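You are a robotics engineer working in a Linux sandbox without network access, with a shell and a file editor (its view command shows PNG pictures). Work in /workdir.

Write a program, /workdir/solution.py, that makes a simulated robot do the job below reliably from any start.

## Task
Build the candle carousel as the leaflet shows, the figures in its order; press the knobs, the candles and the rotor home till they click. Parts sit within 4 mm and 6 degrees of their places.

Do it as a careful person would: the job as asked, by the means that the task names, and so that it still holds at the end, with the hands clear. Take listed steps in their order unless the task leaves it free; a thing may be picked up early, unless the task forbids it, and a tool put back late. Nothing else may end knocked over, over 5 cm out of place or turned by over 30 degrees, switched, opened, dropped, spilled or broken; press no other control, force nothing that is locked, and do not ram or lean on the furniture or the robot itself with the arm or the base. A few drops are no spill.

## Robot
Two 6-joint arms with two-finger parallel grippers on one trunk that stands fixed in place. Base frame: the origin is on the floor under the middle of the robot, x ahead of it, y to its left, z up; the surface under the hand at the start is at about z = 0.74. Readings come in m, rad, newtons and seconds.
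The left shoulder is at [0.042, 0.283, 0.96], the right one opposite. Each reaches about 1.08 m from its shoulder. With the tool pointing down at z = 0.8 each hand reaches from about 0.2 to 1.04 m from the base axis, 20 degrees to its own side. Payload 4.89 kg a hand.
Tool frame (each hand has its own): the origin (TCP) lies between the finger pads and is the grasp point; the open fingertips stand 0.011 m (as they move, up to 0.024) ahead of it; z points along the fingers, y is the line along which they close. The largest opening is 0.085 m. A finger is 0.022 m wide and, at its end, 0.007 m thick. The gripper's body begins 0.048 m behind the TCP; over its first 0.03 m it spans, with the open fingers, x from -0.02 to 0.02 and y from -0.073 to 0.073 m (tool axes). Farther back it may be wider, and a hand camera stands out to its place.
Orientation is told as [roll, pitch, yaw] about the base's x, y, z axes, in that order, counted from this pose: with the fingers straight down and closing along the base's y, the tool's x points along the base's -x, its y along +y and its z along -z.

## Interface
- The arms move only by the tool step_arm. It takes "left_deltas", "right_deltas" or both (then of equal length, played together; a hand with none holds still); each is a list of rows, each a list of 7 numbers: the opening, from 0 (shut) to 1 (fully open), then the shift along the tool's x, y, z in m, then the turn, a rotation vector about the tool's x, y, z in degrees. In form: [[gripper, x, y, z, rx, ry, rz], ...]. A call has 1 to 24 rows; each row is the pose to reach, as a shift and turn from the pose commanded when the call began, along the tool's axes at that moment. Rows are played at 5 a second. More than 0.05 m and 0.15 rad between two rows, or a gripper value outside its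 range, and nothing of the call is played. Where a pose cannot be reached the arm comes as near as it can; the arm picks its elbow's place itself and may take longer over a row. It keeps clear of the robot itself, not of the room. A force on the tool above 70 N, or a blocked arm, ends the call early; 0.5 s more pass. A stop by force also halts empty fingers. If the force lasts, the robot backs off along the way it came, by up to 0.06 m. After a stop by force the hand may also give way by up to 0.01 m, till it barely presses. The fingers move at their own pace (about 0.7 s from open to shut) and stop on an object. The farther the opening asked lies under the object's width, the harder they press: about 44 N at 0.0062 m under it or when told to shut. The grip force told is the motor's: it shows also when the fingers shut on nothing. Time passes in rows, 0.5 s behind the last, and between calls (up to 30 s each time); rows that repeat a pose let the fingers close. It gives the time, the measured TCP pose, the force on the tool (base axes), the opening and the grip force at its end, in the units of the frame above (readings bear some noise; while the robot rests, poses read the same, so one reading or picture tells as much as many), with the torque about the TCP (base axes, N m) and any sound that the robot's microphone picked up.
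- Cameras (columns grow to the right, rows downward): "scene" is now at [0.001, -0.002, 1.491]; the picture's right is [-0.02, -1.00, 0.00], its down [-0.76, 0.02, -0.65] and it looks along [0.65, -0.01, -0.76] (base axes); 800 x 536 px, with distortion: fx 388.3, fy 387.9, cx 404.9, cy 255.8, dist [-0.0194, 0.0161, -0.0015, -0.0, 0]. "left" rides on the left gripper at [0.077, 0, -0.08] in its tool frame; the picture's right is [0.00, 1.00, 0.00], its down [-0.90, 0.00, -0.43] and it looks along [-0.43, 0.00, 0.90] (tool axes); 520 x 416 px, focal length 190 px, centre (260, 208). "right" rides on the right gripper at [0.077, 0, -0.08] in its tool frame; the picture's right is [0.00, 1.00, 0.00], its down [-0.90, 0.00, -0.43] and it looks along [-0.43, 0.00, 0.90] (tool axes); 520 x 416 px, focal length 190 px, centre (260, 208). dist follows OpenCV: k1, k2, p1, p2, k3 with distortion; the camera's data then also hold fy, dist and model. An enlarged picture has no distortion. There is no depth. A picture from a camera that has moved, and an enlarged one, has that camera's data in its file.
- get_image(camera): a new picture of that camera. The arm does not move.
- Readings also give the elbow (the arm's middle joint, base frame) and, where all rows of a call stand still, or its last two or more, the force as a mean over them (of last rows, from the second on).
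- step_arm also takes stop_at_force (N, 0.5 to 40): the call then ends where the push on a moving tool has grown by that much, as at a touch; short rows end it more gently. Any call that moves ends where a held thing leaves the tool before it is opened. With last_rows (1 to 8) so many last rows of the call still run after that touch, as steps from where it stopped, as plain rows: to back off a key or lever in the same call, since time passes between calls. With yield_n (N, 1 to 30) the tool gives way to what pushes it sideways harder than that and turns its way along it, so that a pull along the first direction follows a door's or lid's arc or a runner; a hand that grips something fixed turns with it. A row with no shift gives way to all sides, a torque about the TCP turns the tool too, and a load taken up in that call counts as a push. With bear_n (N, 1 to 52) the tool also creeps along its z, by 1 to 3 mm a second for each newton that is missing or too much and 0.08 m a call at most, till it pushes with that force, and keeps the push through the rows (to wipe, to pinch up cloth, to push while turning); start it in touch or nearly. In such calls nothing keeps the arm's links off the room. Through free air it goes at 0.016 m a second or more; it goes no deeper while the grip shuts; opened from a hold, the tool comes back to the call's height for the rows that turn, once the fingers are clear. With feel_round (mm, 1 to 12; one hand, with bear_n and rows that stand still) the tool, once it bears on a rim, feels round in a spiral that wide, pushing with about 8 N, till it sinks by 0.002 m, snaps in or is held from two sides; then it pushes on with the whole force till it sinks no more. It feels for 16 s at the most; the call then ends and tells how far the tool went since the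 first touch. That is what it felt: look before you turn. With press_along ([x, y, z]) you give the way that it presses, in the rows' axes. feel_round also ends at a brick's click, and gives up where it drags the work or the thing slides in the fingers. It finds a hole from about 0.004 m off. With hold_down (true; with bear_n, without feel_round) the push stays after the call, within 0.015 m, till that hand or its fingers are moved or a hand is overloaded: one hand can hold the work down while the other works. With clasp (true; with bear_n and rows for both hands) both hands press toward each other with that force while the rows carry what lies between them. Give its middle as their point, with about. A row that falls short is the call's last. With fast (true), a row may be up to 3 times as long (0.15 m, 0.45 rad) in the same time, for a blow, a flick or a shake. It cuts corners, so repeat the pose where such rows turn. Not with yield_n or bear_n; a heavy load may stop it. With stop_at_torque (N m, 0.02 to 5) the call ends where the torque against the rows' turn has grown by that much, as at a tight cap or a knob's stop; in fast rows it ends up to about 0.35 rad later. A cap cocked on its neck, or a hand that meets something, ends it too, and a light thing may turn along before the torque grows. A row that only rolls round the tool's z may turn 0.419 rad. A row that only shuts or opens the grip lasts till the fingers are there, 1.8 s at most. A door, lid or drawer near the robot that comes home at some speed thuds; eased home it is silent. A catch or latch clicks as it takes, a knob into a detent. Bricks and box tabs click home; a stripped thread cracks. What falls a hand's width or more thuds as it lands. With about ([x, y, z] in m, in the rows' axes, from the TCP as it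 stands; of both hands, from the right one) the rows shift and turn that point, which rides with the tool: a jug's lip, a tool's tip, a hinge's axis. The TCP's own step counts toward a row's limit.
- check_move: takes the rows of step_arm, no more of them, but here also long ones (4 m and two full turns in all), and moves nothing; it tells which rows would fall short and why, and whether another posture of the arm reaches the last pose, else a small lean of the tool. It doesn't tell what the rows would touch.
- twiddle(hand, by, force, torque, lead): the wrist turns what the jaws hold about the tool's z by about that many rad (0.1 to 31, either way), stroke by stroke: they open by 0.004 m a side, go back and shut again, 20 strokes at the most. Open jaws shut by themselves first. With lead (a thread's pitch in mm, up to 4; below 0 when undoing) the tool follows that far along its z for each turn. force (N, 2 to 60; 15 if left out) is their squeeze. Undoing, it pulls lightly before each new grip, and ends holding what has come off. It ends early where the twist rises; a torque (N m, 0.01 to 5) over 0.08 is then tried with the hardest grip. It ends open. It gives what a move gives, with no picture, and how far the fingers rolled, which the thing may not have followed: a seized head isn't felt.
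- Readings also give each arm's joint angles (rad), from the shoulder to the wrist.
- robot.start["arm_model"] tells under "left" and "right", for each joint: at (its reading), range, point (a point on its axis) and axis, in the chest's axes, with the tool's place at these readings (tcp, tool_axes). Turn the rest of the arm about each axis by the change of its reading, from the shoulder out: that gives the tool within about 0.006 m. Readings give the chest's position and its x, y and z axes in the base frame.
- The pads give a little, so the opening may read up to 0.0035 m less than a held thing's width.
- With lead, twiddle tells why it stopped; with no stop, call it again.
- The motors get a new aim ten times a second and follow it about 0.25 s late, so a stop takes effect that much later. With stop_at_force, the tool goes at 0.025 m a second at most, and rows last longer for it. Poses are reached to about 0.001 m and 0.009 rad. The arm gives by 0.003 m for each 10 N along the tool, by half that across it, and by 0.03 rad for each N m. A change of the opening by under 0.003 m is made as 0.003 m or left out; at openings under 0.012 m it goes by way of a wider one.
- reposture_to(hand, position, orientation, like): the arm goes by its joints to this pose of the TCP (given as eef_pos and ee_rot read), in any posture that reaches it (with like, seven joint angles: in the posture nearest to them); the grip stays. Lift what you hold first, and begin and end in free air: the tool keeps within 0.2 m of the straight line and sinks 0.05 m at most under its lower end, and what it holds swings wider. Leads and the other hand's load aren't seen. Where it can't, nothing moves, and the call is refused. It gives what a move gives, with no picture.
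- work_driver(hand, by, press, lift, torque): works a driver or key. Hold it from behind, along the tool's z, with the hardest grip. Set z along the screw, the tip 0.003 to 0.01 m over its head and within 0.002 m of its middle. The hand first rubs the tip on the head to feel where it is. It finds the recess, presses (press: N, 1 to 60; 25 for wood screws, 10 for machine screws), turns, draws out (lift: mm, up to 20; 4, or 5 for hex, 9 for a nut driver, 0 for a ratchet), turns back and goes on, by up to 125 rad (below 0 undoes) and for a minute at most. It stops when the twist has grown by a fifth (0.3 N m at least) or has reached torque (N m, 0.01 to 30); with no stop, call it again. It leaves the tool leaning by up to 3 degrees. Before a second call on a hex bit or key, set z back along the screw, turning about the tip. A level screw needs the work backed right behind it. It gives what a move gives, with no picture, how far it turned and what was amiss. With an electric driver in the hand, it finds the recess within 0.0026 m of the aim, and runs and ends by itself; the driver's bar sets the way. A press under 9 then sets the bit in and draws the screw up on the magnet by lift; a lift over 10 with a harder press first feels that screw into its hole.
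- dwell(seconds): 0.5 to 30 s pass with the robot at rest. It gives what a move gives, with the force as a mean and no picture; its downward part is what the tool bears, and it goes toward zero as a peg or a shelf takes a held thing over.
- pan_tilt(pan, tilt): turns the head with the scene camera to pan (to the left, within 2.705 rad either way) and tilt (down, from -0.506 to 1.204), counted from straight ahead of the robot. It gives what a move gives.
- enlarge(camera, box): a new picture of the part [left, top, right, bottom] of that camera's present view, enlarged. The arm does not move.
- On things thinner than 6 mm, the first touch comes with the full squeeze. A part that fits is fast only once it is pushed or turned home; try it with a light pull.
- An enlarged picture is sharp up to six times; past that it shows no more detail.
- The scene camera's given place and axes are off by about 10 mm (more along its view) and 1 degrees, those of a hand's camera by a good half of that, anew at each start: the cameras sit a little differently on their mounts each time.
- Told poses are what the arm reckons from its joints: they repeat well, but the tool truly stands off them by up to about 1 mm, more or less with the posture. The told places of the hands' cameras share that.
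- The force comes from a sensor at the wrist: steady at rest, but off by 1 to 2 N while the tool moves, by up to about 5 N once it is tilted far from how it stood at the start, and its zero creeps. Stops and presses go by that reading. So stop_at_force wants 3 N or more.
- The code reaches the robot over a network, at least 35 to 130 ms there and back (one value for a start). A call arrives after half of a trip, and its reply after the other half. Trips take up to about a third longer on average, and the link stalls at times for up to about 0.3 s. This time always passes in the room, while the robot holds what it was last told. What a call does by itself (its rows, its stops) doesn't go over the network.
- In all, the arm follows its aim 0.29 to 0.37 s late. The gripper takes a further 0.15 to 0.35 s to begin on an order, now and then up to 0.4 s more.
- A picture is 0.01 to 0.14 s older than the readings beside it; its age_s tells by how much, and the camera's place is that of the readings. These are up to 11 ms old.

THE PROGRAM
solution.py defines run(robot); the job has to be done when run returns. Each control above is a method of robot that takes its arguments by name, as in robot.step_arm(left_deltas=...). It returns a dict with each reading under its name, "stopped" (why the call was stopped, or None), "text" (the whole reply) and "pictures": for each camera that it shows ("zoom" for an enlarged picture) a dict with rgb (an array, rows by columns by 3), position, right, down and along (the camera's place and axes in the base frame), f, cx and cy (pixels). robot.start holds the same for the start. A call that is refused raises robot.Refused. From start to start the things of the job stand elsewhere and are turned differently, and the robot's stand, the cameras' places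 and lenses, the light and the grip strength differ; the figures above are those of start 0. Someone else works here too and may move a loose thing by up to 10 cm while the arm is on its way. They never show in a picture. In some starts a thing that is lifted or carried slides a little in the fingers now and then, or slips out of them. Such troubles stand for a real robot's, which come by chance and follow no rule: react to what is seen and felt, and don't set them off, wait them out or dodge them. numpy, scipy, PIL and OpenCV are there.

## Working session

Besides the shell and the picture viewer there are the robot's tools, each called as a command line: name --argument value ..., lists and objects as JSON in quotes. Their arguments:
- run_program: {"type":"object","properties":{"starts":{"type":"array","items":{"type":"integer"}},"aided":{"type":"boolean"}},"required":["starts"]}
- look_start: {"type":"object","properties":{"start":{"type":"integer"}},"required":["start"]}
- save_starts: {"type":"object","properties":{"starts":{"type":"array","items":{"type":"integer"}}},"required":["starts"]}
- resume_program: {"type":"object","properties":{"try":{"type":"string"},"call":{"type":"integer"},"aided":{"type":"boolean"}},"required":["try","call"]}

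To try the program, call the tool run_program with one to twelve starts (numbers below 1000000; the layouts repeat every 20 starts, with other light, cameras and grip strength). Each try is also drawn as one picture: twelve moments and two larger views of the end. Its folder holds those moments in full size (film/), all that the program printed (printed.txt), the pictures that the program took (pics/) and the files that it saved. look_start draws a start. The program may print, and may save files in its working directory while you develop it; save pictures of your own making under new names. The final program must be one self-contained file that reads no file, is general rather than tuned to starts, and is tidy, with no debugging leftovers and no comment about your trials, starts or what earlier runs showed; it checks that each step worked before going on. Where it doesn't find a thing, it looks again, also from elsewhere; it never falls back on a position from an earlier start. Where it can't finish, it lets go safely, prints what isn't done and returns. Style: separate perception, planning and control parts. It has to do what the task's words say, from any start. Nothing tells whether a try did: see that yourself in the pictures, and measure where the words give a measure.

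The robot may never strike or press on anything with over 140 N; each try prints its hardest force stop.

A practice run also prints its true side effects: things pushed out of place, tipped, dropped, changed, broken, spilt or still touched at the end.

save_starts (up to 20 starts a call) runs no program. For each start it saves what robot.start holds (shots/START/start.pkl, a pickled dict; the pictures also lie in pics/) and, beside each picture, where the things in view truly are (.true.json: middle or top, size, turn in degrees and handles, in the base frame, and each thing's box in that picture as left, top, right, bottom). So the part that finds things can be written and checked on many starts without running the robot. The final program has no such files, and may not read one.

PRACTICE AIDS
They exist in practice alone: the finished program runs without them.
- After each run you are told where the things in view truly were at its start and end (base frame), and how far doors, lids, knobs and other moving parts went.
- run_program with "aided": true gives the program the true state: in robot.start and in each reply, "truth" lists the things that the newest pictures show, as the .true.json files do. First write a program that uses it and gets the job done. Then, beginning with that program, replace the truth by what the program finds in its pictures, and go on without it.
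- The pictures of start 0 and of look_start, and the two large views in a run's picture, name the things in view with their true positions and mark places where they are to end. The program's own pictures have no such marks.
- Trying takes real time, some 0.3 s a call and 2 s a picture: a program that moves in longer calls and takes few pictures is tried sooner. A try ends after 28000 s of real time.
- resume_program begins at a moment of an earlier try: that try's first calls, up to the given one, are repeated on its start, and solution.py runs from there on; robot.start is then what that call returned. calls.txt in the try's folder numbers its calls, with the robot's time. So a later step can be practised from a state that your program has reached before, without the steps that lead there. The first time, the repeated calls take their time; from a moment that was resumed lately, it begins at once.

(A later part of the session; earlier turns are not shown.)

```bash
cd /workdir && grep "CONFIRM\|FORCED\|Trouble\| plan \|built \|UNDO\|NOT HOME\| ! \|recovered" runs/044_start82/full.txt | tail -70 | cut -c1-260
```

```text
[59]  plan bearing left pick -120/-0/0 place -113/-0/0 cost 0.2 
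[95]  built bearing [-0.2 -0.3  0. ] lean 0.0
[95]  plan spindle right pick 79/-0/0 place 81/0/-0 cost 0.5 
[135]  built spindle [ 0.4  0.3 -0. ] lean 4.7
[135]  plan turntable left pick 5/35/0 place -13/40/0 cost 1.2 
[182]  built turntable [ 0.1  0.7 -0. ] lean 2.1
[182]  plan gnome left pick -60/25/0 place -8/26/-1 cost 0.9 
[237]  built gnome [-0.   0.1 -0. ] lean 5.6
[237]  plan snowman right pick 105/-0/0 place 105/-0/0 cost 22.5 STAGING
[258]  plan snowman right pick -120/35/-0 place -113/33/6 cost 1.0 
Trouble: the snowman slid in the fingers.
[289]  recovered; loose:  ['snowman']
[399]  built snowman [-0.9  1.5 -0. ] lean 5.2
[399]  plan fir right pick 30/35/0 place 111/29/-2 cost 1.2 
Trouble: the fir slid in the fingers.
[431]  recovered; loose:  ['fir']
[517]  built fir [ 1.4  1.3 -0. ] lean 3.8
[517]  plan post right pick 109/-0/0 place 111/0/-0 cost 0.3 
[551]  built post [ 0.3 -0.1  0. ] lean 0.4
[551]  plan post right pick 19/-0/0 place 21/0/0 cost 0.3 
[602]  built post [-0.2 -0.1  0. ] lean 0.1
[602]  plan crossbar right pick 1/-0/0 place 67/0/-0 cost 0.7 
Trouble: the crossbar slid in the fingers.
[632]  recovered; loose:  ['crossbar']
[671]  built crossbar [-1.6 -0.3  0. ] lean 0.9
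[671]  plan knob right pick -86/-20/0 place 142/70/-0 cost 1.0 
[681]   ! stopped in row 4 (right hand): the held thing left the tool; the commanded pose is now the measured one
Trouble: the knob slipped out of the fingers.
[744]   CONFIRM knob 3 [718.  18. 750.] lean 89 q0.96 -> [([718.0, 17.0, 749.0], 90, 0.92)]
[744]  recovered; loose:  []
[744]  plan knob left pick -94/-20/0 place -124/70/0 cost 0.9 
[772]   ! heard: snap
[781]  built knob [-0.5  0.4  0. ] lean 0.2
[781]  plan knob right pick 1/-20/-8 place 133/70/0 cost 3.0 
Trouble: the knob has been moved.
[854]   CONFIRM knob 3 [ 652. -362.  749.] lean 113 q0.93 -> [([652.0, -362.0, 749.0], 111, 0.84)]
[854]  recovered; loose:  []
[854]  plan knob right pick -85/0/0 place -135/0/21 cost 2.2 STAGING
[859]  plan knob right pick -81/-0/0 place -30/0/0 cost 2.0 STAGING
[877]  plan knob right pick 60/-30/0 place 73/60/-0 cost 1.0 
[881]  plan knob right pick -9/-0/0 place -26/-90/-0 cost 1.0 
Trouble: the knob is not where it was.
[949]   CONFIRM knob 3 [ 641. -300.  749.] lean 110 q0.94 -> [([641.0, -299.0, 750.0], 110, 0.87)]
[949]  recovered; loose:  []
[949]  plan knob right pick 52/-50/-0 place 119/60/0 cost 2.4 
Trouble: the knob is not where it was.
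[1017]   CONFIRM knob 3 [ 641. -300.  750.] lean 111 q0.97 -> [([641.0, -299.0, 749.0], 110, 0.9)]
[1017]  recovered; loose:  []
[1017]  plan knob left pick 52/-50/0 place -40/60/-0 cost 2.6 
[1023]  plan knob left pick 57/-31/0 place -42/60/0 cost 1.1 
Trouble: the knob slid in the fingers.
[1053]  recovered; loose:  ['knob']
[1061]  plan knob right pick 15/-20/-0 place 123/70/0 cost 1.2 
[1111]   ! heard: thud
Trouble: the knob is not home.
[1131]   UNDO knob
[1176]   CONFIRM knob 4 [511. -32. 766.] lean 80 q0.80 -> [([512.0, -31.0, 768.0], 91, 0.88)]
[1176]  recovered; loose:  []
Trouble: there is no way to get at the knob.
[1233]  recovered; loose:  []
Trouble: there is no way to get at the knob.
[1288]  recovered; loose:  []
Trouble: there is no way to get at the knob.
[1343]  recovered; loose:  []
Trouble: there is no way to get at the knob.
[1398]  recovered; loose:  []
Trouble: there is no way to get at the knob.
```

View /workdir/runs/044_start75/film.png

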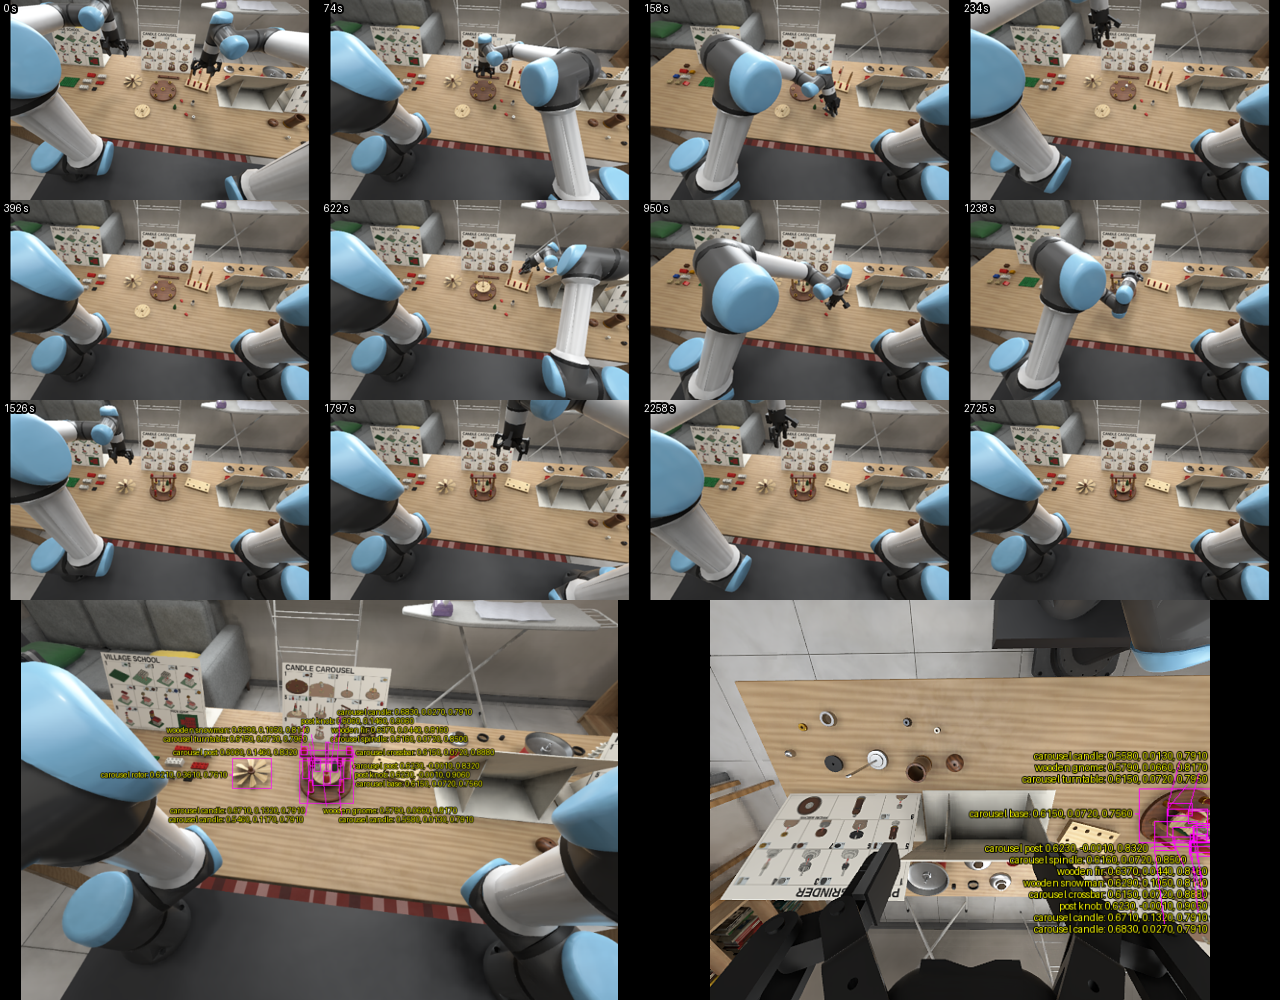

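```bash
cd /workdir && cat src/scene.py
```

```text
from fallen import *
# ======================================================================================
# Perception, part 4: keeping track of the build, the loose parts and what a hand holds.
# ======================================================================================

SEEN, MISSING = 0.5, 0.35
ROLLING_REACH, KIT_REACH = 0.25, 0.55


def drift(kind, first, second):
    """How far a thing's ends (and its rim, unless it is round) lie apart in two poses."""
    ends = np.array([0 * UP, kind.height * UP] + [(kind.radius, 0, 0)] * bool(kind.symmetry))
    return np.linalg.norm(transform(first, ends) - transform(second, ends), axis=1).max()


def is_in_view(thing, views, others):
    return sum(len(view.outline(thing.kind, thing.pose, others)[0]) for view in views) >= 25


def measure_resting(part, views, others, floor):
    """Measures a loose part from close by; a tall one may lean, and one that has fallen may be propped up."""
    pose, kind = part.pose, part.kind
    flat = upright(np.r_[part.middle[:2], floor], heading(pose[:3, 2])) @ lying_pose(kind)
    if lies(pose) and drift(kind, flat, pose) < 6 * MM:
        starts = [nudged(flat, turns(flat, part.middle, UP * yaw)[0]) for yaw in np.arange(8 if kind is KNOB else 1) * np.pi / 4]
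        leans = [unit(np.cross(pose[:3, 2], UP)) * 0.4 * MM / kind.height]
    elif lean_of(pose) > 3 * DEG:
        starts, leans = [pose], np.eye(3)[:2] * 2 * DEG
    else:
        starts, leans = [pose], np.eye(3)[:2] * (0.5 if kind in (SPINDLE, POST, CANDLE) else 0.05) * DEG
    sightings = []
    for reach in (6 * MM, 14 * MM):
        if all(seen.quality < 0.7 for seen in sightings):
            sightings += [sharpen(Thing(kind, start), views, reach, others, turn_known=False) for start in starts]
    part = max(sightings, key=lambda seen: seen.quality)
    return fit(part, views, np.vstack([table_freedom(part, MM), turns(part.pose, part.middle, *leans)]), others=others)


def measure_seated(part, views, others, proud, sway):
    """Measures a built part, which may be turned and, if `proud`, not be down; a tall one's top may be `sway` off."""
    kind, pose, foot = part.kind, part.pose, part.pose[:3, 3]
    x, y, z = pose[:3, :3].T
    if kind in (SPINDLE, POST):
        swing = 2 * MM / kind.height
        sweeps = [(row, round(sway / (2 * MM))) for row in turns(pose, foot, x * swing, y * swing)]
        pose = best_aligned(kind, pose_grid(pose, *sweeps), views, 2 * MM, others, pull=3)[1]
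    elif kind is TURNTABLE and not proud:
        sweeps = zip(np.vstack([shifts(x * MM, y * MM), turns(pose, foot, x * 1.3 * DEG, y * 1.3 * DEG)]), (1, 1, 6, 6))
        pose = best_aligned(kind, pose_grid(pose, *sweeps), views, MM, others, pull=3)[1]
    else:
        sweeps = zip(shifts(x * MM, y * MM, z * MM), (2, 2, 8 * proud))
        pose = best_aligned(kind, pose_grid(shifted(pose, z * 5 * MM * proud), *sweeps), views, MM, others, pull=3)[1]
    lean = {TURNTABLE: 2.0, BEARING: 0.1}.get(kind, 1.0) * DEG
    freedom = np.vstack([shifts(x * 0.5 * MM, y * 0.5 * MM, z * (0.5 if proud else 0.05) * MM),
                         turns(pose, pose[:3, 3], x * lean, y * lean, z * (3 if kind.symmetry else 0.01) * DEG)])
    return fit(Thing(kind, pose), views, freedom, slack=2.5 * MM, others=others)


def measure_tipped(turntable, place, views, others):
    """Measures the turntable, which tips and turns at the lightest touch, most exactly at the peg at this place."""
    pose = turntable.pose
    pivot, outward = transform(pose, -UP * 12 * MM), unit(pose[:3, :3] @ (place * (1, 1, 0)))
    onward = np.cross(pose[:3, 2], outward)
    ways = np.vstack([turns(pose, pivot, onward * 0.7 * DEG, outward * 0.8 * DEG), shifts(outward * MM, onward * MM)])
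    start = best_aligned(TURNTABLE, pose_grid(pose, *zip(ways, (10, 4, 2, 1))), views, 0.7 * MM, others, pull=10)[1]
    freedom = np.vstack([ways * [[5], [4], [1], [1]], shifts(UP * 0.3 * MM), turns(pose, pivot, pose[:3, 2] * 2 * DEG)])
    seen = fit(turntable, views, freedom, start, MM, others)
    peg = seen.pose @ upright(place)
    start = best_aligned(PEG, pose_grid(peg, (shifts(onward * 0.5 * MM)[0], 10)), views, 0.5 * MM, others, pull=10)[1]
    found = fit(Thing(PEG, peg), views, shifts(onward * 3 * MM, outward * 0.3 * MM, UP * 0.2 * MM), start, MM, others)
    if found.quality > SEEN:
        yaw = (found.pose - peg)[:3, 3] @ onward / np.hypot(*place[:2])
        seen.pose = seen.pose @ upright((0, 0, 0), yaw)
        seen.pose[:3, 3] += found.pose[:3, 3] - transform(seen.pose, place)
    return seen


def keeled_bearing(seat, views):
    """The pose of a bearing that is tipped up in its ring, toward where the views show spindle and turntable."""
    pivot = make_pose(transform(seat, BEARING.middle) + UP * 3 * MM)
    swings = np.vstack([circle(lean, 0, 6 * lean) for lean in range(12, 42)]) * DEG
    poses = np.array([pivot @ make_pose(axes=turn(swing)) @ make_pose(-BEARING.middle) for swing in swings])
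    total, count = colour_sums("white", poses[:, None, :3, 3] + poses[:, None, :3, 2] * np.c_[0.07:0.18:0.01], views)
    disc = make_pose(np.add(SPINDLE_STEP.place, TURNTABLE_STEP.place) * MM)
    return poses[np.argmax(np.mean(total / (count + 1), axis=1) + colour_scores(TURNTABLE, poses @ disc, views))]


def settled_in_hand(part, grasp_point):
    """A part's pose in the tool's frame once the pads have turned it flush and centred it."""
    closing = part.pose[1, :3]
    flush = unit(closing * ((0, 0, 1) if abs(closing[2]) > 0.7 else (part.kind is not CROSSBAR, 1, 0)))
    axes = part.pose[:3, :3] @ turn(np.cross(flush, closing))
    return make_pose(transform(part.pose, grasp_point) * (1, 0, 1) - axes @ grasp_point, axes)


def measure_gripped(load, view):
    """Measures a part (given in the tool's frame) that the pads have shut on, but not yet lifted."""
    part = Thing(load.kind, view.tool @ load.pose)
    x, y, z, pivot = view.tool[:3].T
    spin = 4 * DEG if part.kind.wheel else 0.2 * DEG
    freedom = np.vstack([shifts(np.cross(y, UP) * 0.5 * MM, y * 0.3 * MM, z * 0.3 * MM, UP * 0.2 * MM),
                         turns(part.pose, pivot, y * 0.2 * DEG, np.cross(y, UP) * 0.2 * DEG),
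                         turns(part.pose, part.middle, UP * spin)])
    seen = fit(part, [view], freedom, slack=2 * MM)
    return Thing(load.kind, inverse(view.tool) @ seen.pose, seen.quality)


def measure_held(load, view):
    """Measures a carried part (given in the tool's frame), which may have slid and swung between the pads."""
    part, (x, y, z, pivot) = Thing(load.kind, view.tool @ load.pose), view.tool[:3].T
    pivot = pivot + 12 * MM * z

    def refined(start, play):
        freedom = np.vstack([shifts(x * play, y * 0.1 * MM, z * play),
                             turns(start, pivot, x * 0.2 * DEG, y * play / 0.03, z * 0.2 * DEG)])
        return fit(part, [view], freedom, start)

    swing = np.clip(1.2 * MM / np.linalg.norm(part.cloud - pivot, axis=1).max(), 0.5 * DEG, 3 * DEG)
    sweeps = zip(np.vstack([shifts(x * MM, z * MM), turns(part.pose, pivot, y * swing)]), (8, 12, 8))
    still = refined(part.pose, 0.25 * MM)
    slid = refined(best_aligned(part.kind, pose_grid(part.pose, *sweeps), [view], 1.2 * MM, pull=5)[1], 2 * MM)
    seen = slid if slid.quality > still.quality + 0.15 else still
    if load.kind is CROSSBAR:
        seen = fit(seen, [view], turns(seen.pose, pivot, y * 2 * DEG))
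    return Thing(load.kind, inverse(view.tool) @ seen.pose, seen.quality)


class Scene:
    """What is known of the table: the base, the parts built onto it (by step), the loose parts and the rest.

    checked: the built steps whose parts have been seen to be home; lost: parts where they were last known to be;
    headroom: how tall those may stand, till they have been looked for; refuted: where close views showed no part;
    bystanders: where there was clutter while no part was missing.
    """

    def __init__(self, base):
        self.base, self.floor = base, base.pose[2, 3]
        self.built, self.pressed, self.checked, self.loose = {}, {}, set(), []
        self.lost, self.refuted, self.headroom, self.reach = [], [], 0.0, ROLLING_REACH
        self.rack, self.stands = None, []
        self.clutter = self.places = np.zeros((0, 3))
        self.bystanders = cKDTree(self.clutter[:, :2])

    @property
    def open_steps(self):
        return [step for step in LEAFLET if step not in self.built or step.clicks and step not in self.pressed]

    @property
    def front(self):
        """The way from the base toward the robot."""
        return unit(self.base.middle * (-1, -1, 0))

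    @property
    def figures(self):
        return [step for step in FIGURE_STEPS if step in self.built]

    @property
    def is_keeled_over(self):
        return TURNTABLE_STEP in self.built and lean_of(self.built[SPINDLE_STEP].pose) > 10 * DEG

    @property
    def racked(self):
        return [part for part in self.loose if self.rack and not lies(part.pose)
                and RACK.hull.distance(transform(inverse(self.rack.pose), part.pose[:3, 3])) < 0]

    @property
    def things(self):
        return [self.base, *self.built.values(), *self.loose, *self.stands, *([self.rack] if self.rack else [])]

    @property
    def build_cloud(self):
        return np.vstack([thing.cloud for thing in (self.base, *self.built.values())])

    @property
    def wanted(self):
        """The kinds of the parts that are still to be built in, but whose place is not known."""
        known = Counter(part.kind for part in self.loose)
        return list((Counter(step.kind for step in LEAFLET if step not in self.built) - known).elements())

    def near(self, point, reach, *besides):
        return [thing for thing in self.things if thing not in besides
                and np.linalg.norm((thing.middle - point)[:2]) < reach + thing.kind.radius]

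    def obstacles(self, *besides, sway=True):
        """Points on everything; a free spindle counts with all the room that it may sway in, or else as upright."""
        things = [thing for thing in self.things if thing not in besides]
        if SPINDLE_STEP in self.built and CROSSBAR_STEP not in self.built and not self.is_keeled_over:
            things = [thing for thing in things if sway or thing is not self.built[SPINDLE_STEP]]
            things.append(Thing(SWAY if sway else SPINDLE, self.seat(SPINDLE_STEP)))
        if self.figures == FIGURE_STEPS:
            things.append(Thing(ROUND, self.built[TURNTABLE_STEP].pose))
        return cKDTree(np.vstack([self.clutter, *(thing.cloud for thing in things)]))

    # ---- the build

    def seat(self, step):
        """Where a step's part belongs, given how its host stands; the first figure's peg is to face the front."""
        host = self.built[step.host] if step.host else self.base
        seat = host.pose @ upright(np.array(step.place) * MM)
        if step is TURNTABLE_STEP:
            return seat @ upright((0, 0, 0), heading(self.front @ seat[:3, :3]) - heading(FIGURE_STEPS[0].place))
        return make_pose(seat[:3, 3], self.base.pose[:3, :3]) if step is SPINDLE_STEP else seat

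    def move(self, host, pose):
        """Moves the base (host None) or a built part, with all that it carries."""
        thing = self.built[host] if host else self.base
        change = pose @ inverse(thing.pose)
        thing.pose = pose
        for step, part in self.built.items():
            if step.host is host:
                self.move(step, change @ part.pose)

    def undo(self, host):
        """Strikes a step from the built ones and gives its part; the parts that rest on it count as lost."""
        for step in [step for step in self.built if step.host is host]:
            self.lose(self.undo(step))
        self.pressed.pop(host, None)
        self.checked.discard(host)
        return self.built.pop(host)

    def measure_base(self, views):
        """Measures the base anew; tells whether it was found, or None if the views do not show its place."""
        views = [view for view in views if view.shows(view.project(self.base.cloud)).mean() > 0.5]
        others = self.near(self.base.middle, 0.15, self.base)
        if not is_in_view(self.base, views, others):
            return None
        seen = sharpen(self.base, views, 4 * MM, others)
        if seen.quality > SEEN:
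            self.move(None, seen.pose)
        return bool(seen.quality > SEEN)

    def measure_built(self, step, views, proud=False):
        """Measures a built part anew; tells whether it was found, or None if the views leave that open."""
        part, sway = self.built[step], (28 if step is SPINDLE_STEP else 8 if proud else 2) * MM
        others = self.near(self.base.middle, 0.15, part)
        if step in POST_STEPS or step is SPINDLE_STEP and CROSSBAR_STEP in self.built:
            self.move(step, self.seat(step))
            sway = 2 * MM
        elif step is not SPINDLE_STEP:
            self.sink(step)
        if not is_in_view(part, views, others):
            return None
        if part.kind.wheel:
            self.move(step, self.turned(step, views, others))
        seen = measure_seated(part, views, others, proud, sway)
        if seen.quality > SEEN:
            self.move(step, seen.pose)
            return True
        return None if seen.quality > MISSING and (step in self.checked or likeness(seen, views) > 0.05) else False

    def measure_peg(self, step, views):
        """Measures the turntable for a figure's step; gives how high that peg is tipped, or None if it is not seen."""
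        turntable, place = self.built[TURNTABLE_STEP], np.array(step.place) * MM
        seen = measure_tipped(turntable, place, views, self.near(turntable.middle, 0.15, turntable))
        if seen.quality < MISSING:
            return None
        self.move(TURNTABLE_STEP, seen.pose)
        return seen.pose[2, :2] @ place[:2]

    def turned(self, step, views, others):
        """The turntable's or the rotor's pose after it may have turned by itself; figures tell by how much."""
        part = self.built[step]
        figures = [figure for figure in self.built if figure.host is step]
        if not figures:
            return nearest_turn(Thing(part.kind, aligned(part.kind, part.pose, views, 3 * MM, others, False)), part.pose)
        poses = np.array([part.pose @ upright((0, 0, 0), yaw) for yaw in np.arange(0, 360, 2) * DEG])
        scores = sum(colour_scores(figure.kind, poses @ upright(np.array(figure.place) * MM), views) for figure in figures)
        return poses[ndimage.gaussian_filter1d(scores, 3, mode="wrap").argmax()]

    def is_home(self, step):
        """Whether a built part is down on its seat and stands straight on it; a figure may have ridden on a little."""
        error, play = inverse(self.seat(step)) @ self.built[step].pose, 2 if step in FIGURE_STEPS else 1
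        return np.hypot(*error[:2, 3]) < 3 * MM * play and error[2, 3] < 2.5 * MM * play and lean_of(error) < 7 * DEG

    def is_captive(self, step):
        """Whether a part is known to be home, and cannot leave its seat unless the spindle does."""
        return step in self.checked and SPINDLE_STEP in self.built and (step is BEARING_STEP or step in FIGURE_STEPS)

    def find_base(self, views):
        """Finds the base anew after it has been moved; tells whether it did."""
        base = find_part(BASE, views, self.floor, self.stands)
        if base:
            self.move(None, nearest_turn(base, self.base.pose))
        return bool(base)

    def stand_spindle(self, bearing_pose):
        """Takes the bearing to have this pose, with the spindle straight in it."""
        self.move(BEARING_STEP, bearing_pose)
        self.move(SPINDLE_STEP, bearing_pose @ make_pose(np.array(SPINDLE_STEP.place) * MM))

    def find_keeled(self, views):
        """Looks whether the spindle has keeled over with its bearing, till the turntable's rim met the base."""
        if TURNTABLE_STEP not in self.built or CROSSBAR_STEP in self.built:
            return False
        before = {step: part.pose for step, part in self.built.items()}
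        self.stand_spindle(keeled_bearing(self.seat(BEARING_STEP), views))
        if self.measure_built(SPINDLE_STEP, views) and self.measure_built(TURNTABLE_STEP, views):
            return True
        for step, pose in before.items():
            self.built[step].pose = pose
        return False

    def review_build(self, views):
        """Measures the built parts anew; those that are not home count as loose, or as lost if they are not seen."""
        for step in LEAFLET:
            if step in self.built and not self.is_captive(step):
                found = self.measure_built(step, views, proud=step not in self.checked)
                if not found and step is SPINDLE_STEP and self.find_keeled(views):
                    found = True
                if found and (step in self.checked or self.is_home(step)):
                    self.settle(step)
                elif found is False:
                    self.lose(self.undo(step))
                elif found and not self.pressed.get(step):
                    self.loose.append(self.undo(step))

    def sink(self, step):
        """Takes a part to be exactly as high as its seat."""
        seat, pose = self.seat(step), self.built[step].pose
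        self.move(step, shifted(pose, -seat[:3, 2] * (inverse(seat) @ pose)[2, 3]))

    def settle(self, step):
        """Notes that a part has been seen to be home."""
        self.sink(step)
        self.checked.add(step)

    # ---- the table

    @staticmethod
    def mask(views, things, bare=()):
        for view in views:
            view.mask(things, bare)

    def mask_alike(self, views, kind):
        alike = [thing for thing in self.things if thing.kind.colour == kind.colour]
        self.mask(views, alike, [part for part in self.built.values() if part.kind is TURNTABLE])

    def correct(self, part, pose):
        """Takes a loose part to have this pose; if it stands in the rack, the rack and its other parts are off as much."""
        shift = (pose - part.pose)[:3, 3] * (1, 1, 0)
        for thing in (self.rack, *self.racked) if part in self.racked else ():
            thing.pose = shifted(thing.pose, shift)
        part.pose = pose

    def lose(self, part):
        self.lost.append(part)
        self.headroom = max(self.headroom, RACK.height + part.kind.length)

    def take_stock(self, views):
        """Brings everything on the table up to date, from views that cover it; gives the lost parts that it found."""
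        self.mask(views, [])
        grid, on_table = table_top(views, self.floor)
        self.stands = find_stands(views, grid, on_table, self.stands)
        self.mask(views, [self.base, *self.built.values(), *self.stands])
        self.find_rack(views)
        there = [part for part in self.loose
                 if not self.refutals(part.middle) and (part in self.racked or self.is_still_there(part, views))]
        self.lost, self.loose = self.lost + [part for part in self.loose if part not in there], list(there)
        for kind in sorted(self.wanted, key=lambda kind: -kind.length):
            self.loose += filter(None, [self.search(kind, views)])
        self.mask(views, self.things)
        self.places = grid[::4, ::4][ndimage.binary_erosion(on_table, iterations=24)[::4, ::4]]
        clutter = find_clutter(views, grid, on_table)
        known = cKDTree(np.vstack([thing.cloud[:, :2] for thing in (self.base, *self.built.values(), *self.loose)]))
        self.clutter, self.headroom = clutter[known.query(clutter[:, :2])[0] > 10 * MM], 0.0
        if not (self.lost or self.wanted):
            self.bystanders = cKDTree(self.clutter[:, :2])
        return [part for part in self.loose if part not in there and self.last_seen(part.kind)]

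    def last_seen(self, kind):
        return [part for part in self.lost if part.kind is kind]

    def refutals(self, points):
        return sum(np.linalg.norm(points - place, axis=-1) < 15 * MM for place in self.refuted)

    def fall_places(self, kind):
        """Where parts of a kind were lost, but for those that were just not found where they seemed to rest."""
        return [part.middle[:2] for part in self.last_seen(kind) if not self.refutals(part.middle)]

    def odds(self, kind, points):
        """How likely it is that what looks like a part is one: less so far from the base, or from where it fell."""
        beyond = np.maximum(np.linalg.norm(points - self.base.middle, axis=-1) - KIT_REACH, 0)
        rolled = [np.linalg.norm(points[..., :2] - place, axis=-1) for place in self.fall_places(kind)]
        doubts = self.refutals(points) + (self.bystanders.query(points[..., :2])[0] < 7 * MM)
        return np.exp(-beyond / 0.15 - np.min(rolled or 0, axis=0) / 0.7) * 0.6 ** doubts

    def search(self, kind, views):
        """Looks for a part all over the table, or, if one of its kind has fallen, around there."""
        lost, places, area = self.last_seen(kind), self.fall_places(kind), WORK_AREA
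        if places:
            area = np.clip([np.min(places, axis=0) - self.reach, np.max(places, axis=0) + self.reach], *WORK_AREA)
        self.mask(views, self.things)
        odds = functools.partial(self.odds, kind)
        resting = find_part(kind, views, self.floor, self.stands, area, odds)
        if resting and not lost:
            return resting
        self.mask_alike(views, kind)
        hints = [part.pose for part in lost if all(drift(kind, part.pose, thing.pose) > 10 * MM for thing in self.things)]
        found = filter(None, (resting, find_fallen(kind, views, self.floor, self.things, area, odds, hints)))
        return max(found, key=lambda part: merit(part, views) * odds(part.middle), default=None)

    def confirm(self, part, views):
        """Measures a part that has fallen or may have rolled, in close views; it is lost if they do not show it."""
        if not views:
            return
        self.loose.remove(part)
        self.mask_alike(views, part.kind)
        area = part.middle[:2] + np.c_[-1, 1].T * (part.kind.length / 2 + 0.02)
        seen = (best_way_round(part, views, self.floor, self.things)
                or find_fallen(part.kind, views, self.floor, self.things, area))
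        if seen:
            self.loose.insert(0, seen)
            self.refuted = [place for place in self.refuted if np.linalg.norm(place - seen.middle) > 20 * MM]
        else:
            self.lost += [] if self.last_seen(part.kind) else [part]
            self.refuted.append(part.middle)

    def close_search(self):
        """Forgets where the parts were lost that have been found; the others will be looked for farther off."""
        self.lost = [part for part in self.lost if part.kind in self.wanted]
        self.reach = self.reach + 0.25 if self.lost else ROLLING_REACH

    def is_still_there(self, thing, views):
        return sharpen(thing, views, 3 * MM, self.near(thing.middle, 0.2, thing)).quality > 0.6

    def find_rack(self, views):
        if self.rack and self.is_still_there(self.rack, views):
            return
        rack = find_part(RACK, views, self.floor, self.stands)
        if rack and self.rack:
            for part in self.racked:
                part.pose = rack.pose @ inverse(self.rack.pose) @ part.pose
        elif rack:
            self.loose += [Thing(kind, rack.pose @ upright(np.r_[place, RACK_FLOOR] * MM))
                           for kind in (SPINDLE, POST, CANDLE) for place in RACK_PLACES[kind.name]]
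        self.rack = rack or self.rack
```

```bash
cd /workdir && awk '/plan rotor/{f=1} f{print; n++} n>70{exit}' runs/044_start75/full.txt | cut -c1-220; cat tmp/st.py; cat tmp/pp.py; cat tmp/dr.py
```

```text
[983]  plan rotor left pick 36/-0/0 place 22/0/0 cost 0.3 
[988]   fit#446 sharpen rotor q0.95 [ 0.3 -0.1  0.2  0.   0.  -0. ]
[988]   fit#447 measure_resting rotor q0.95 [-0. -0.  0.  0.  0.  0.]
[991]   fit#448 take rotor q0.94 [ 0.1  0.  -0.2 -0.   0.   0. ]
[991]   fit#449 take rotor q0.95 [ 0.   0.  -0.1 -0.   0.   0. ]
[993]   fit#450 measure_gripped rotor q0.95 [-0.1  0.1  0.   0.1  0.   0.1]
[1000]   fit#451 sharpen base q0.95 [ 0.1  0.5 -0.  -0.   0.   0. ]
[1000]   fit#452 measure_seated spindle q0.86 [-0.1 -0.5  0.   0.6  0.4 -0. ]
[1002]   fit#453 refined rotor q0.25 [ 0.1 -0.   0.1 -0.1  0.   0.1]
[1002]   fit#454 refined rotor q0.29 [-0.9 -0.4 -1.1  1.  -2.6  0. ]
Trouble: the rotor slid in the fingers.
[1010]   fit#455 sharpen base q0.95 [ 0.2 -0.1  0.2  0.   0.  -0. ]
[1010]   fit#456 measure_seated spindle q0.34 [-0.  -0.7  0.   0.7 -0.5  0. ]
[1010]   UNDO spindle
[1010]   UNDO turntable
[1010]   UNDO gnome
[1010]   UNDO snowman
[1010]   UNDO fir
[1010]   fit#457 measure_seated post q0.93 [-0.  -0.4  0.  -0.2  0.1  0. ]
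[1010]   fit#458 measure_seated post q0.93 [-0.2  0.   0.   0.1 -0.3 -0. ]
[1010]   fit#459 measure_seated crossbar q0.78 [-0.2 -0.6 -0.  -0.4  0.5 -0.1]
[1010]   fit#460 measure_seated knob q0.88 [-0.4  0.5 -0.1  0.  -0.8  0. ]
[1010]   fit#461 measure_seated knob q0.68 [ 0.1 -0.3 -0.   0.2  0.1  0. ]
[1010]   fit#462 measure_seated candle q0.91 [-0.2  0.2  0.  -0.   0.2 -0. ]
[1010]   fit#463 measure_seated candle q0.93 [ 0.  -0.2  0.  -0.2  0.  -0. ]
[1010]   fit#464 measure_seated candle q0.95 [-0.5 -0.4  0.  -0.2  0.1 -0. ]
[1010]   fit#465 measure_seated candle q0.94 [-0.2  0.2  0.   0.1  0.1 -0. ]
[1010]  recovered; loose:  ['spindle', 'turntable', 'gnome', 'snowman', 'fir', 'rotor']
[1010] STEP 1 spindle 
[1012]   fit#466 refined rotor q0.17 [-0.  -0.   0.1  0.1 -0.   0. ]
[1012]   fit#467 refined rotor q0.25 [ 0.5  1.9 -0.9 -1.   0.3  0. ]
[1015]   play 8 4 False F [ 0.1 -0.3  0.2] w15.8 err [ 0.5 -0.1  0. ] part [285.5 -39.   -0.3]
Trouble: no spindle was found.
[1038]   fit#468 sharpen base q0.78 [-0.1 -0.2 -0.  -0.  -0.  -0. ]
[1038]   fit#469 measure_seated bearing q0.45 [ 2.2  1.8  0.  -0.   0.   0. ]
[1038]   fit#470 measure_seated post q0.91 [-0.3 -0.5  0.  -0.2  0.2  0. ]
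[1038]   fit#471 measure_seated post q0.92 [-0.2  0.   0.  -0.  -0.2  0. ]
[1038]   fit#472 measure_seated crossbar q0.85 [ 0.1  0.3 -0.1  0.3 -0.3  0.1]
[1038]   fit#473 measure_seated knob q0.89 [ 0.  -0.  -0.1 -0.4 -0.9  0. ]
[1038]   fit#474 measure_seated knob q0.88 [ 0.   0.  -0.  -0.8  0.1 -0. ]
[1038]   fit#475 measure_seated candle q0.92 [-0.1 -0.1  0.  -0.1  0.1  0. ]
[1038]   fit#476 measure_seated candle q0.93 [ 0.   0.   0.   0.1  0.  -0. ]
[1038]   fit#477 measure_seated candle q0.93 [-0.  -0.1  0.  -0.2  0.2 -0. ]
[1038]   fit#478 measure_seated candle q0.94 [ 0.1  0.   0.   0.  -0.1  0. ]
[1073]   fit#479 measure_freely spindle q0.44 [-1.  -0.5 -0.4 -0.3  0.4  0.1]
[1073]   fit#480 measure_freely spindle q0.30 [-0.3  0.2 -0.2  0.   0.   0. ]
[1073]   fit#481 measure_freely spindle q0.29 [-0.5  0.4  0.5 -0.2  0.3 -0. ]
[1073]   fit#482 measure_freely spindle q0.23 [ 1.  -2.1  0.7 -0.8 -0.5  0.1]
[1073]   fit#483 measure_freely spindle q0.31 [-0.   0.6 -0.7  0.1 -0.4 -0.2]
[1073]   fit#484 measure_freely spindle q0.24 [ 0.2  1.3 -3.3 -2.5 -0.2 -0.3]
[1073]   fit#485 measure_freely spindle q0.18 [ 0.5  0.9 -1.7 -0.1 -1.5 -0.4]
[1073]   fit#486 measure_freely turntable q0.71 [-0.1  0.2 -0.1  0.2 -0.3 -0.5]
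[1073]   fit#487 measure_freely turntable q0.70 [ 0.   0.  -0.   0.   0.  -0.1]
[1073]   fit#488 measure_freely turntable q0.43 [ 0.5  0.4  0.3  0.6 -0.4  0.3]
[1073]   fit#489 measure_freely turntable q0.00 [0. 0. 0. 0. 0. 0.]
[1073]   fit#490 measure_freely turntable q0.44 [ 0.2 -0.9  1.1 -0.3 -1.6 -2.4]
[1073]   fit#491 measure_freely turntable q0.61 [ 0.5 -1.6  0.2 -2.4 -2.6 -1.5]
[1073]   fit#492 measure_freely turntable q0.43 [-0.4 -0.6  1.2 -1.2 -0.5 -1. ]
[1073]   fit#493 measure_freely turntable q0.47 [-0.1 -0.4  0.6 -1.1 -1.3 -0.1]
[1073]   fit#494 measure_freely turntable q0.36 [-0.3 -0.7  1.4 -0.1 -1.4  0.7]
[1073]   fit#495 measure_freely turntable q0.36 [ 0.2 -0.1  0.1 -0.2  0.7  0.4]
[1073]   fit#496 measure_freely turntable q0.49 [-0.3 -0.3 -0.   0.1  0.2 -0.4]
[1073]   fit#497 measure_freely turntable q0.71 [-0.   0.1  0.   0.6 -0.   0. ]
[1073]   fit#498 measure_freely turntable q0.70 [ 0.   0.  -0.   0.   0.  -0.1]
[1073]   fit#499 measure_freely gnome q0.93 [-0.2  0.5  0.3  0.6  0.8  3.6]
[1073]   fit#500 measure_freely gnome q0.92 [ 0.   0.1 -0.3  0.   0.   0. ]
[1073]   fit#501 measure_freely gnome q0.93 [ 0.8  0.5 -0.3  0.8 -0.3 -3.4]
[1073]   fit#502 measure_freely gnome q0.92 [ 0.   0.1 -0.3  0.   0.   0. ]
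[1073]   fit#503 measure_freely gnome q0.50 [-0.1  0.   1.2  0.3 -0.4 -0.4]
[1073]   fit#504 measure_freely gnome q0.40 [-0.4  0.1 -0.8 -0.6  1.2  0.9]
[1073]   fit#505 measure_freely gnome q0.38 [-0.9  0.   2.1  3.8  0.6  1.6]
# offline: exec the dev build and load a state pickle
import os,sys; os.environ['OMP_NUM_THREADS']='1'
import types
M=types.ModuleType('<run_path>'); sys.modules['<run_path>']=M
exec(compile(open('/workdir/solution.py').read(),'solution.py','exec'),M.__dict__)
globals().update({k:v for k,v in M.__dict__.items() if not k.startswith('__')})
class _PX: n=0; last=None
PX[0]=_PX()
def state(run,i):
    return U_(open('/workdir/runs/%s/state_%s.pkl'%(run,i),'rb')).load()[1]
def getlog(s): return pickle.load(open('/workdir/runs/%s/log.pkl'%s,'rb'))
def pose_at(L,n,name):
    r=[e for e in L['log'] if e[0]<=n and e[1]!='enlarge'][-1][3]
    return make_pose(r[name+'_eef_pos'],Rotation.from_euler('xyz',r[name+'_ee_rot']).as_matrix()@tool_axes(0))
Scene.refuted=[]
Scene.bystanders=cKDTree(np.zeros((0,2)))
exec(open('/workdir/tmp/lg.py').read().split("if __name__")[0])
L=getlog(sys.argv[1]); lo,hi=int(sys.argv[2]),int(sys.argv[3]); sc=float(sys.argv[4]) if len(sys.argv)>4 else .75
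ims=[]
for n in sorted(L['pics']):
    if lo<=n<=hi:
        im=cv2.resize(picture(L,n),None,fx=sc,fy=sc,interpolation=cv2.INTER_AREA); e=[x for x in L['log'] if x[0]==n][0]
        cv2.putText(im,'n%d %s'%(n,e[2].get('camera')),(4,16),0,.5,(255,255,0),2); ims.append(im)
sheet(ims,int(sys.argv[5]) if len(sys.argv)>5 else 4)
# drop dataset: samples() -> (run, stock index, kind, place, truth things)
exec(open('/workdir/tmp/st.py').read())
import re as _re
NAMES={'spindle bearing':'bearing','carousel spindle':'spindle','carousel turntable':'turntable','wooden fir':'fir','wooden snowman':'snowman','wooden gnome':'gnome','carousel post':'post','carousel crossbar':'crossbar','post knob':'knob','carousel rotor':'rotor','carousel candle':'candle'}
def truth_upto(L,lo,hi):
    best=[]
    for e in L['log']:
        if lo<=e[0]<=hi and e[3].get('truth'):
            T=e[3]['truth']; T=T['things'] if isinstance(T,dict) else T
            for t in T:
                if not any(b['name']==t['name'] and np.linalg.norm(np.subtract(b['centre'],t['centre']))<.008 for b in best): best.append(t)
    return best
def mkview(L,r,cams):
    key=r['mount'].tobytes()
    if key not in cams:
        cam=cams[key]=Camera.__new__(Camera); cam.mount=r['mount']; cam.correction=r['corr'].copy(); cam.table_tone=r['tone']
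    v=View(dict(r['pic'],n=r['n'],rgb=cv2.imdecode(L['pics'][r['n']],1)[...,::-1].copy()),cams[key],r['opening'],r['load'] and Thing(KINDS[r['load'][0]],r['load'][1])); v.n=r['n']; return v
def stock(run,L,k):
    n,(s,recs)=U_(open('/workdir/runs/%s/stock_%d.pkl'%(run,k),'rb')).load(); cams={}
    return n,s,[mkview(L,r,cams) for r in recs]
```

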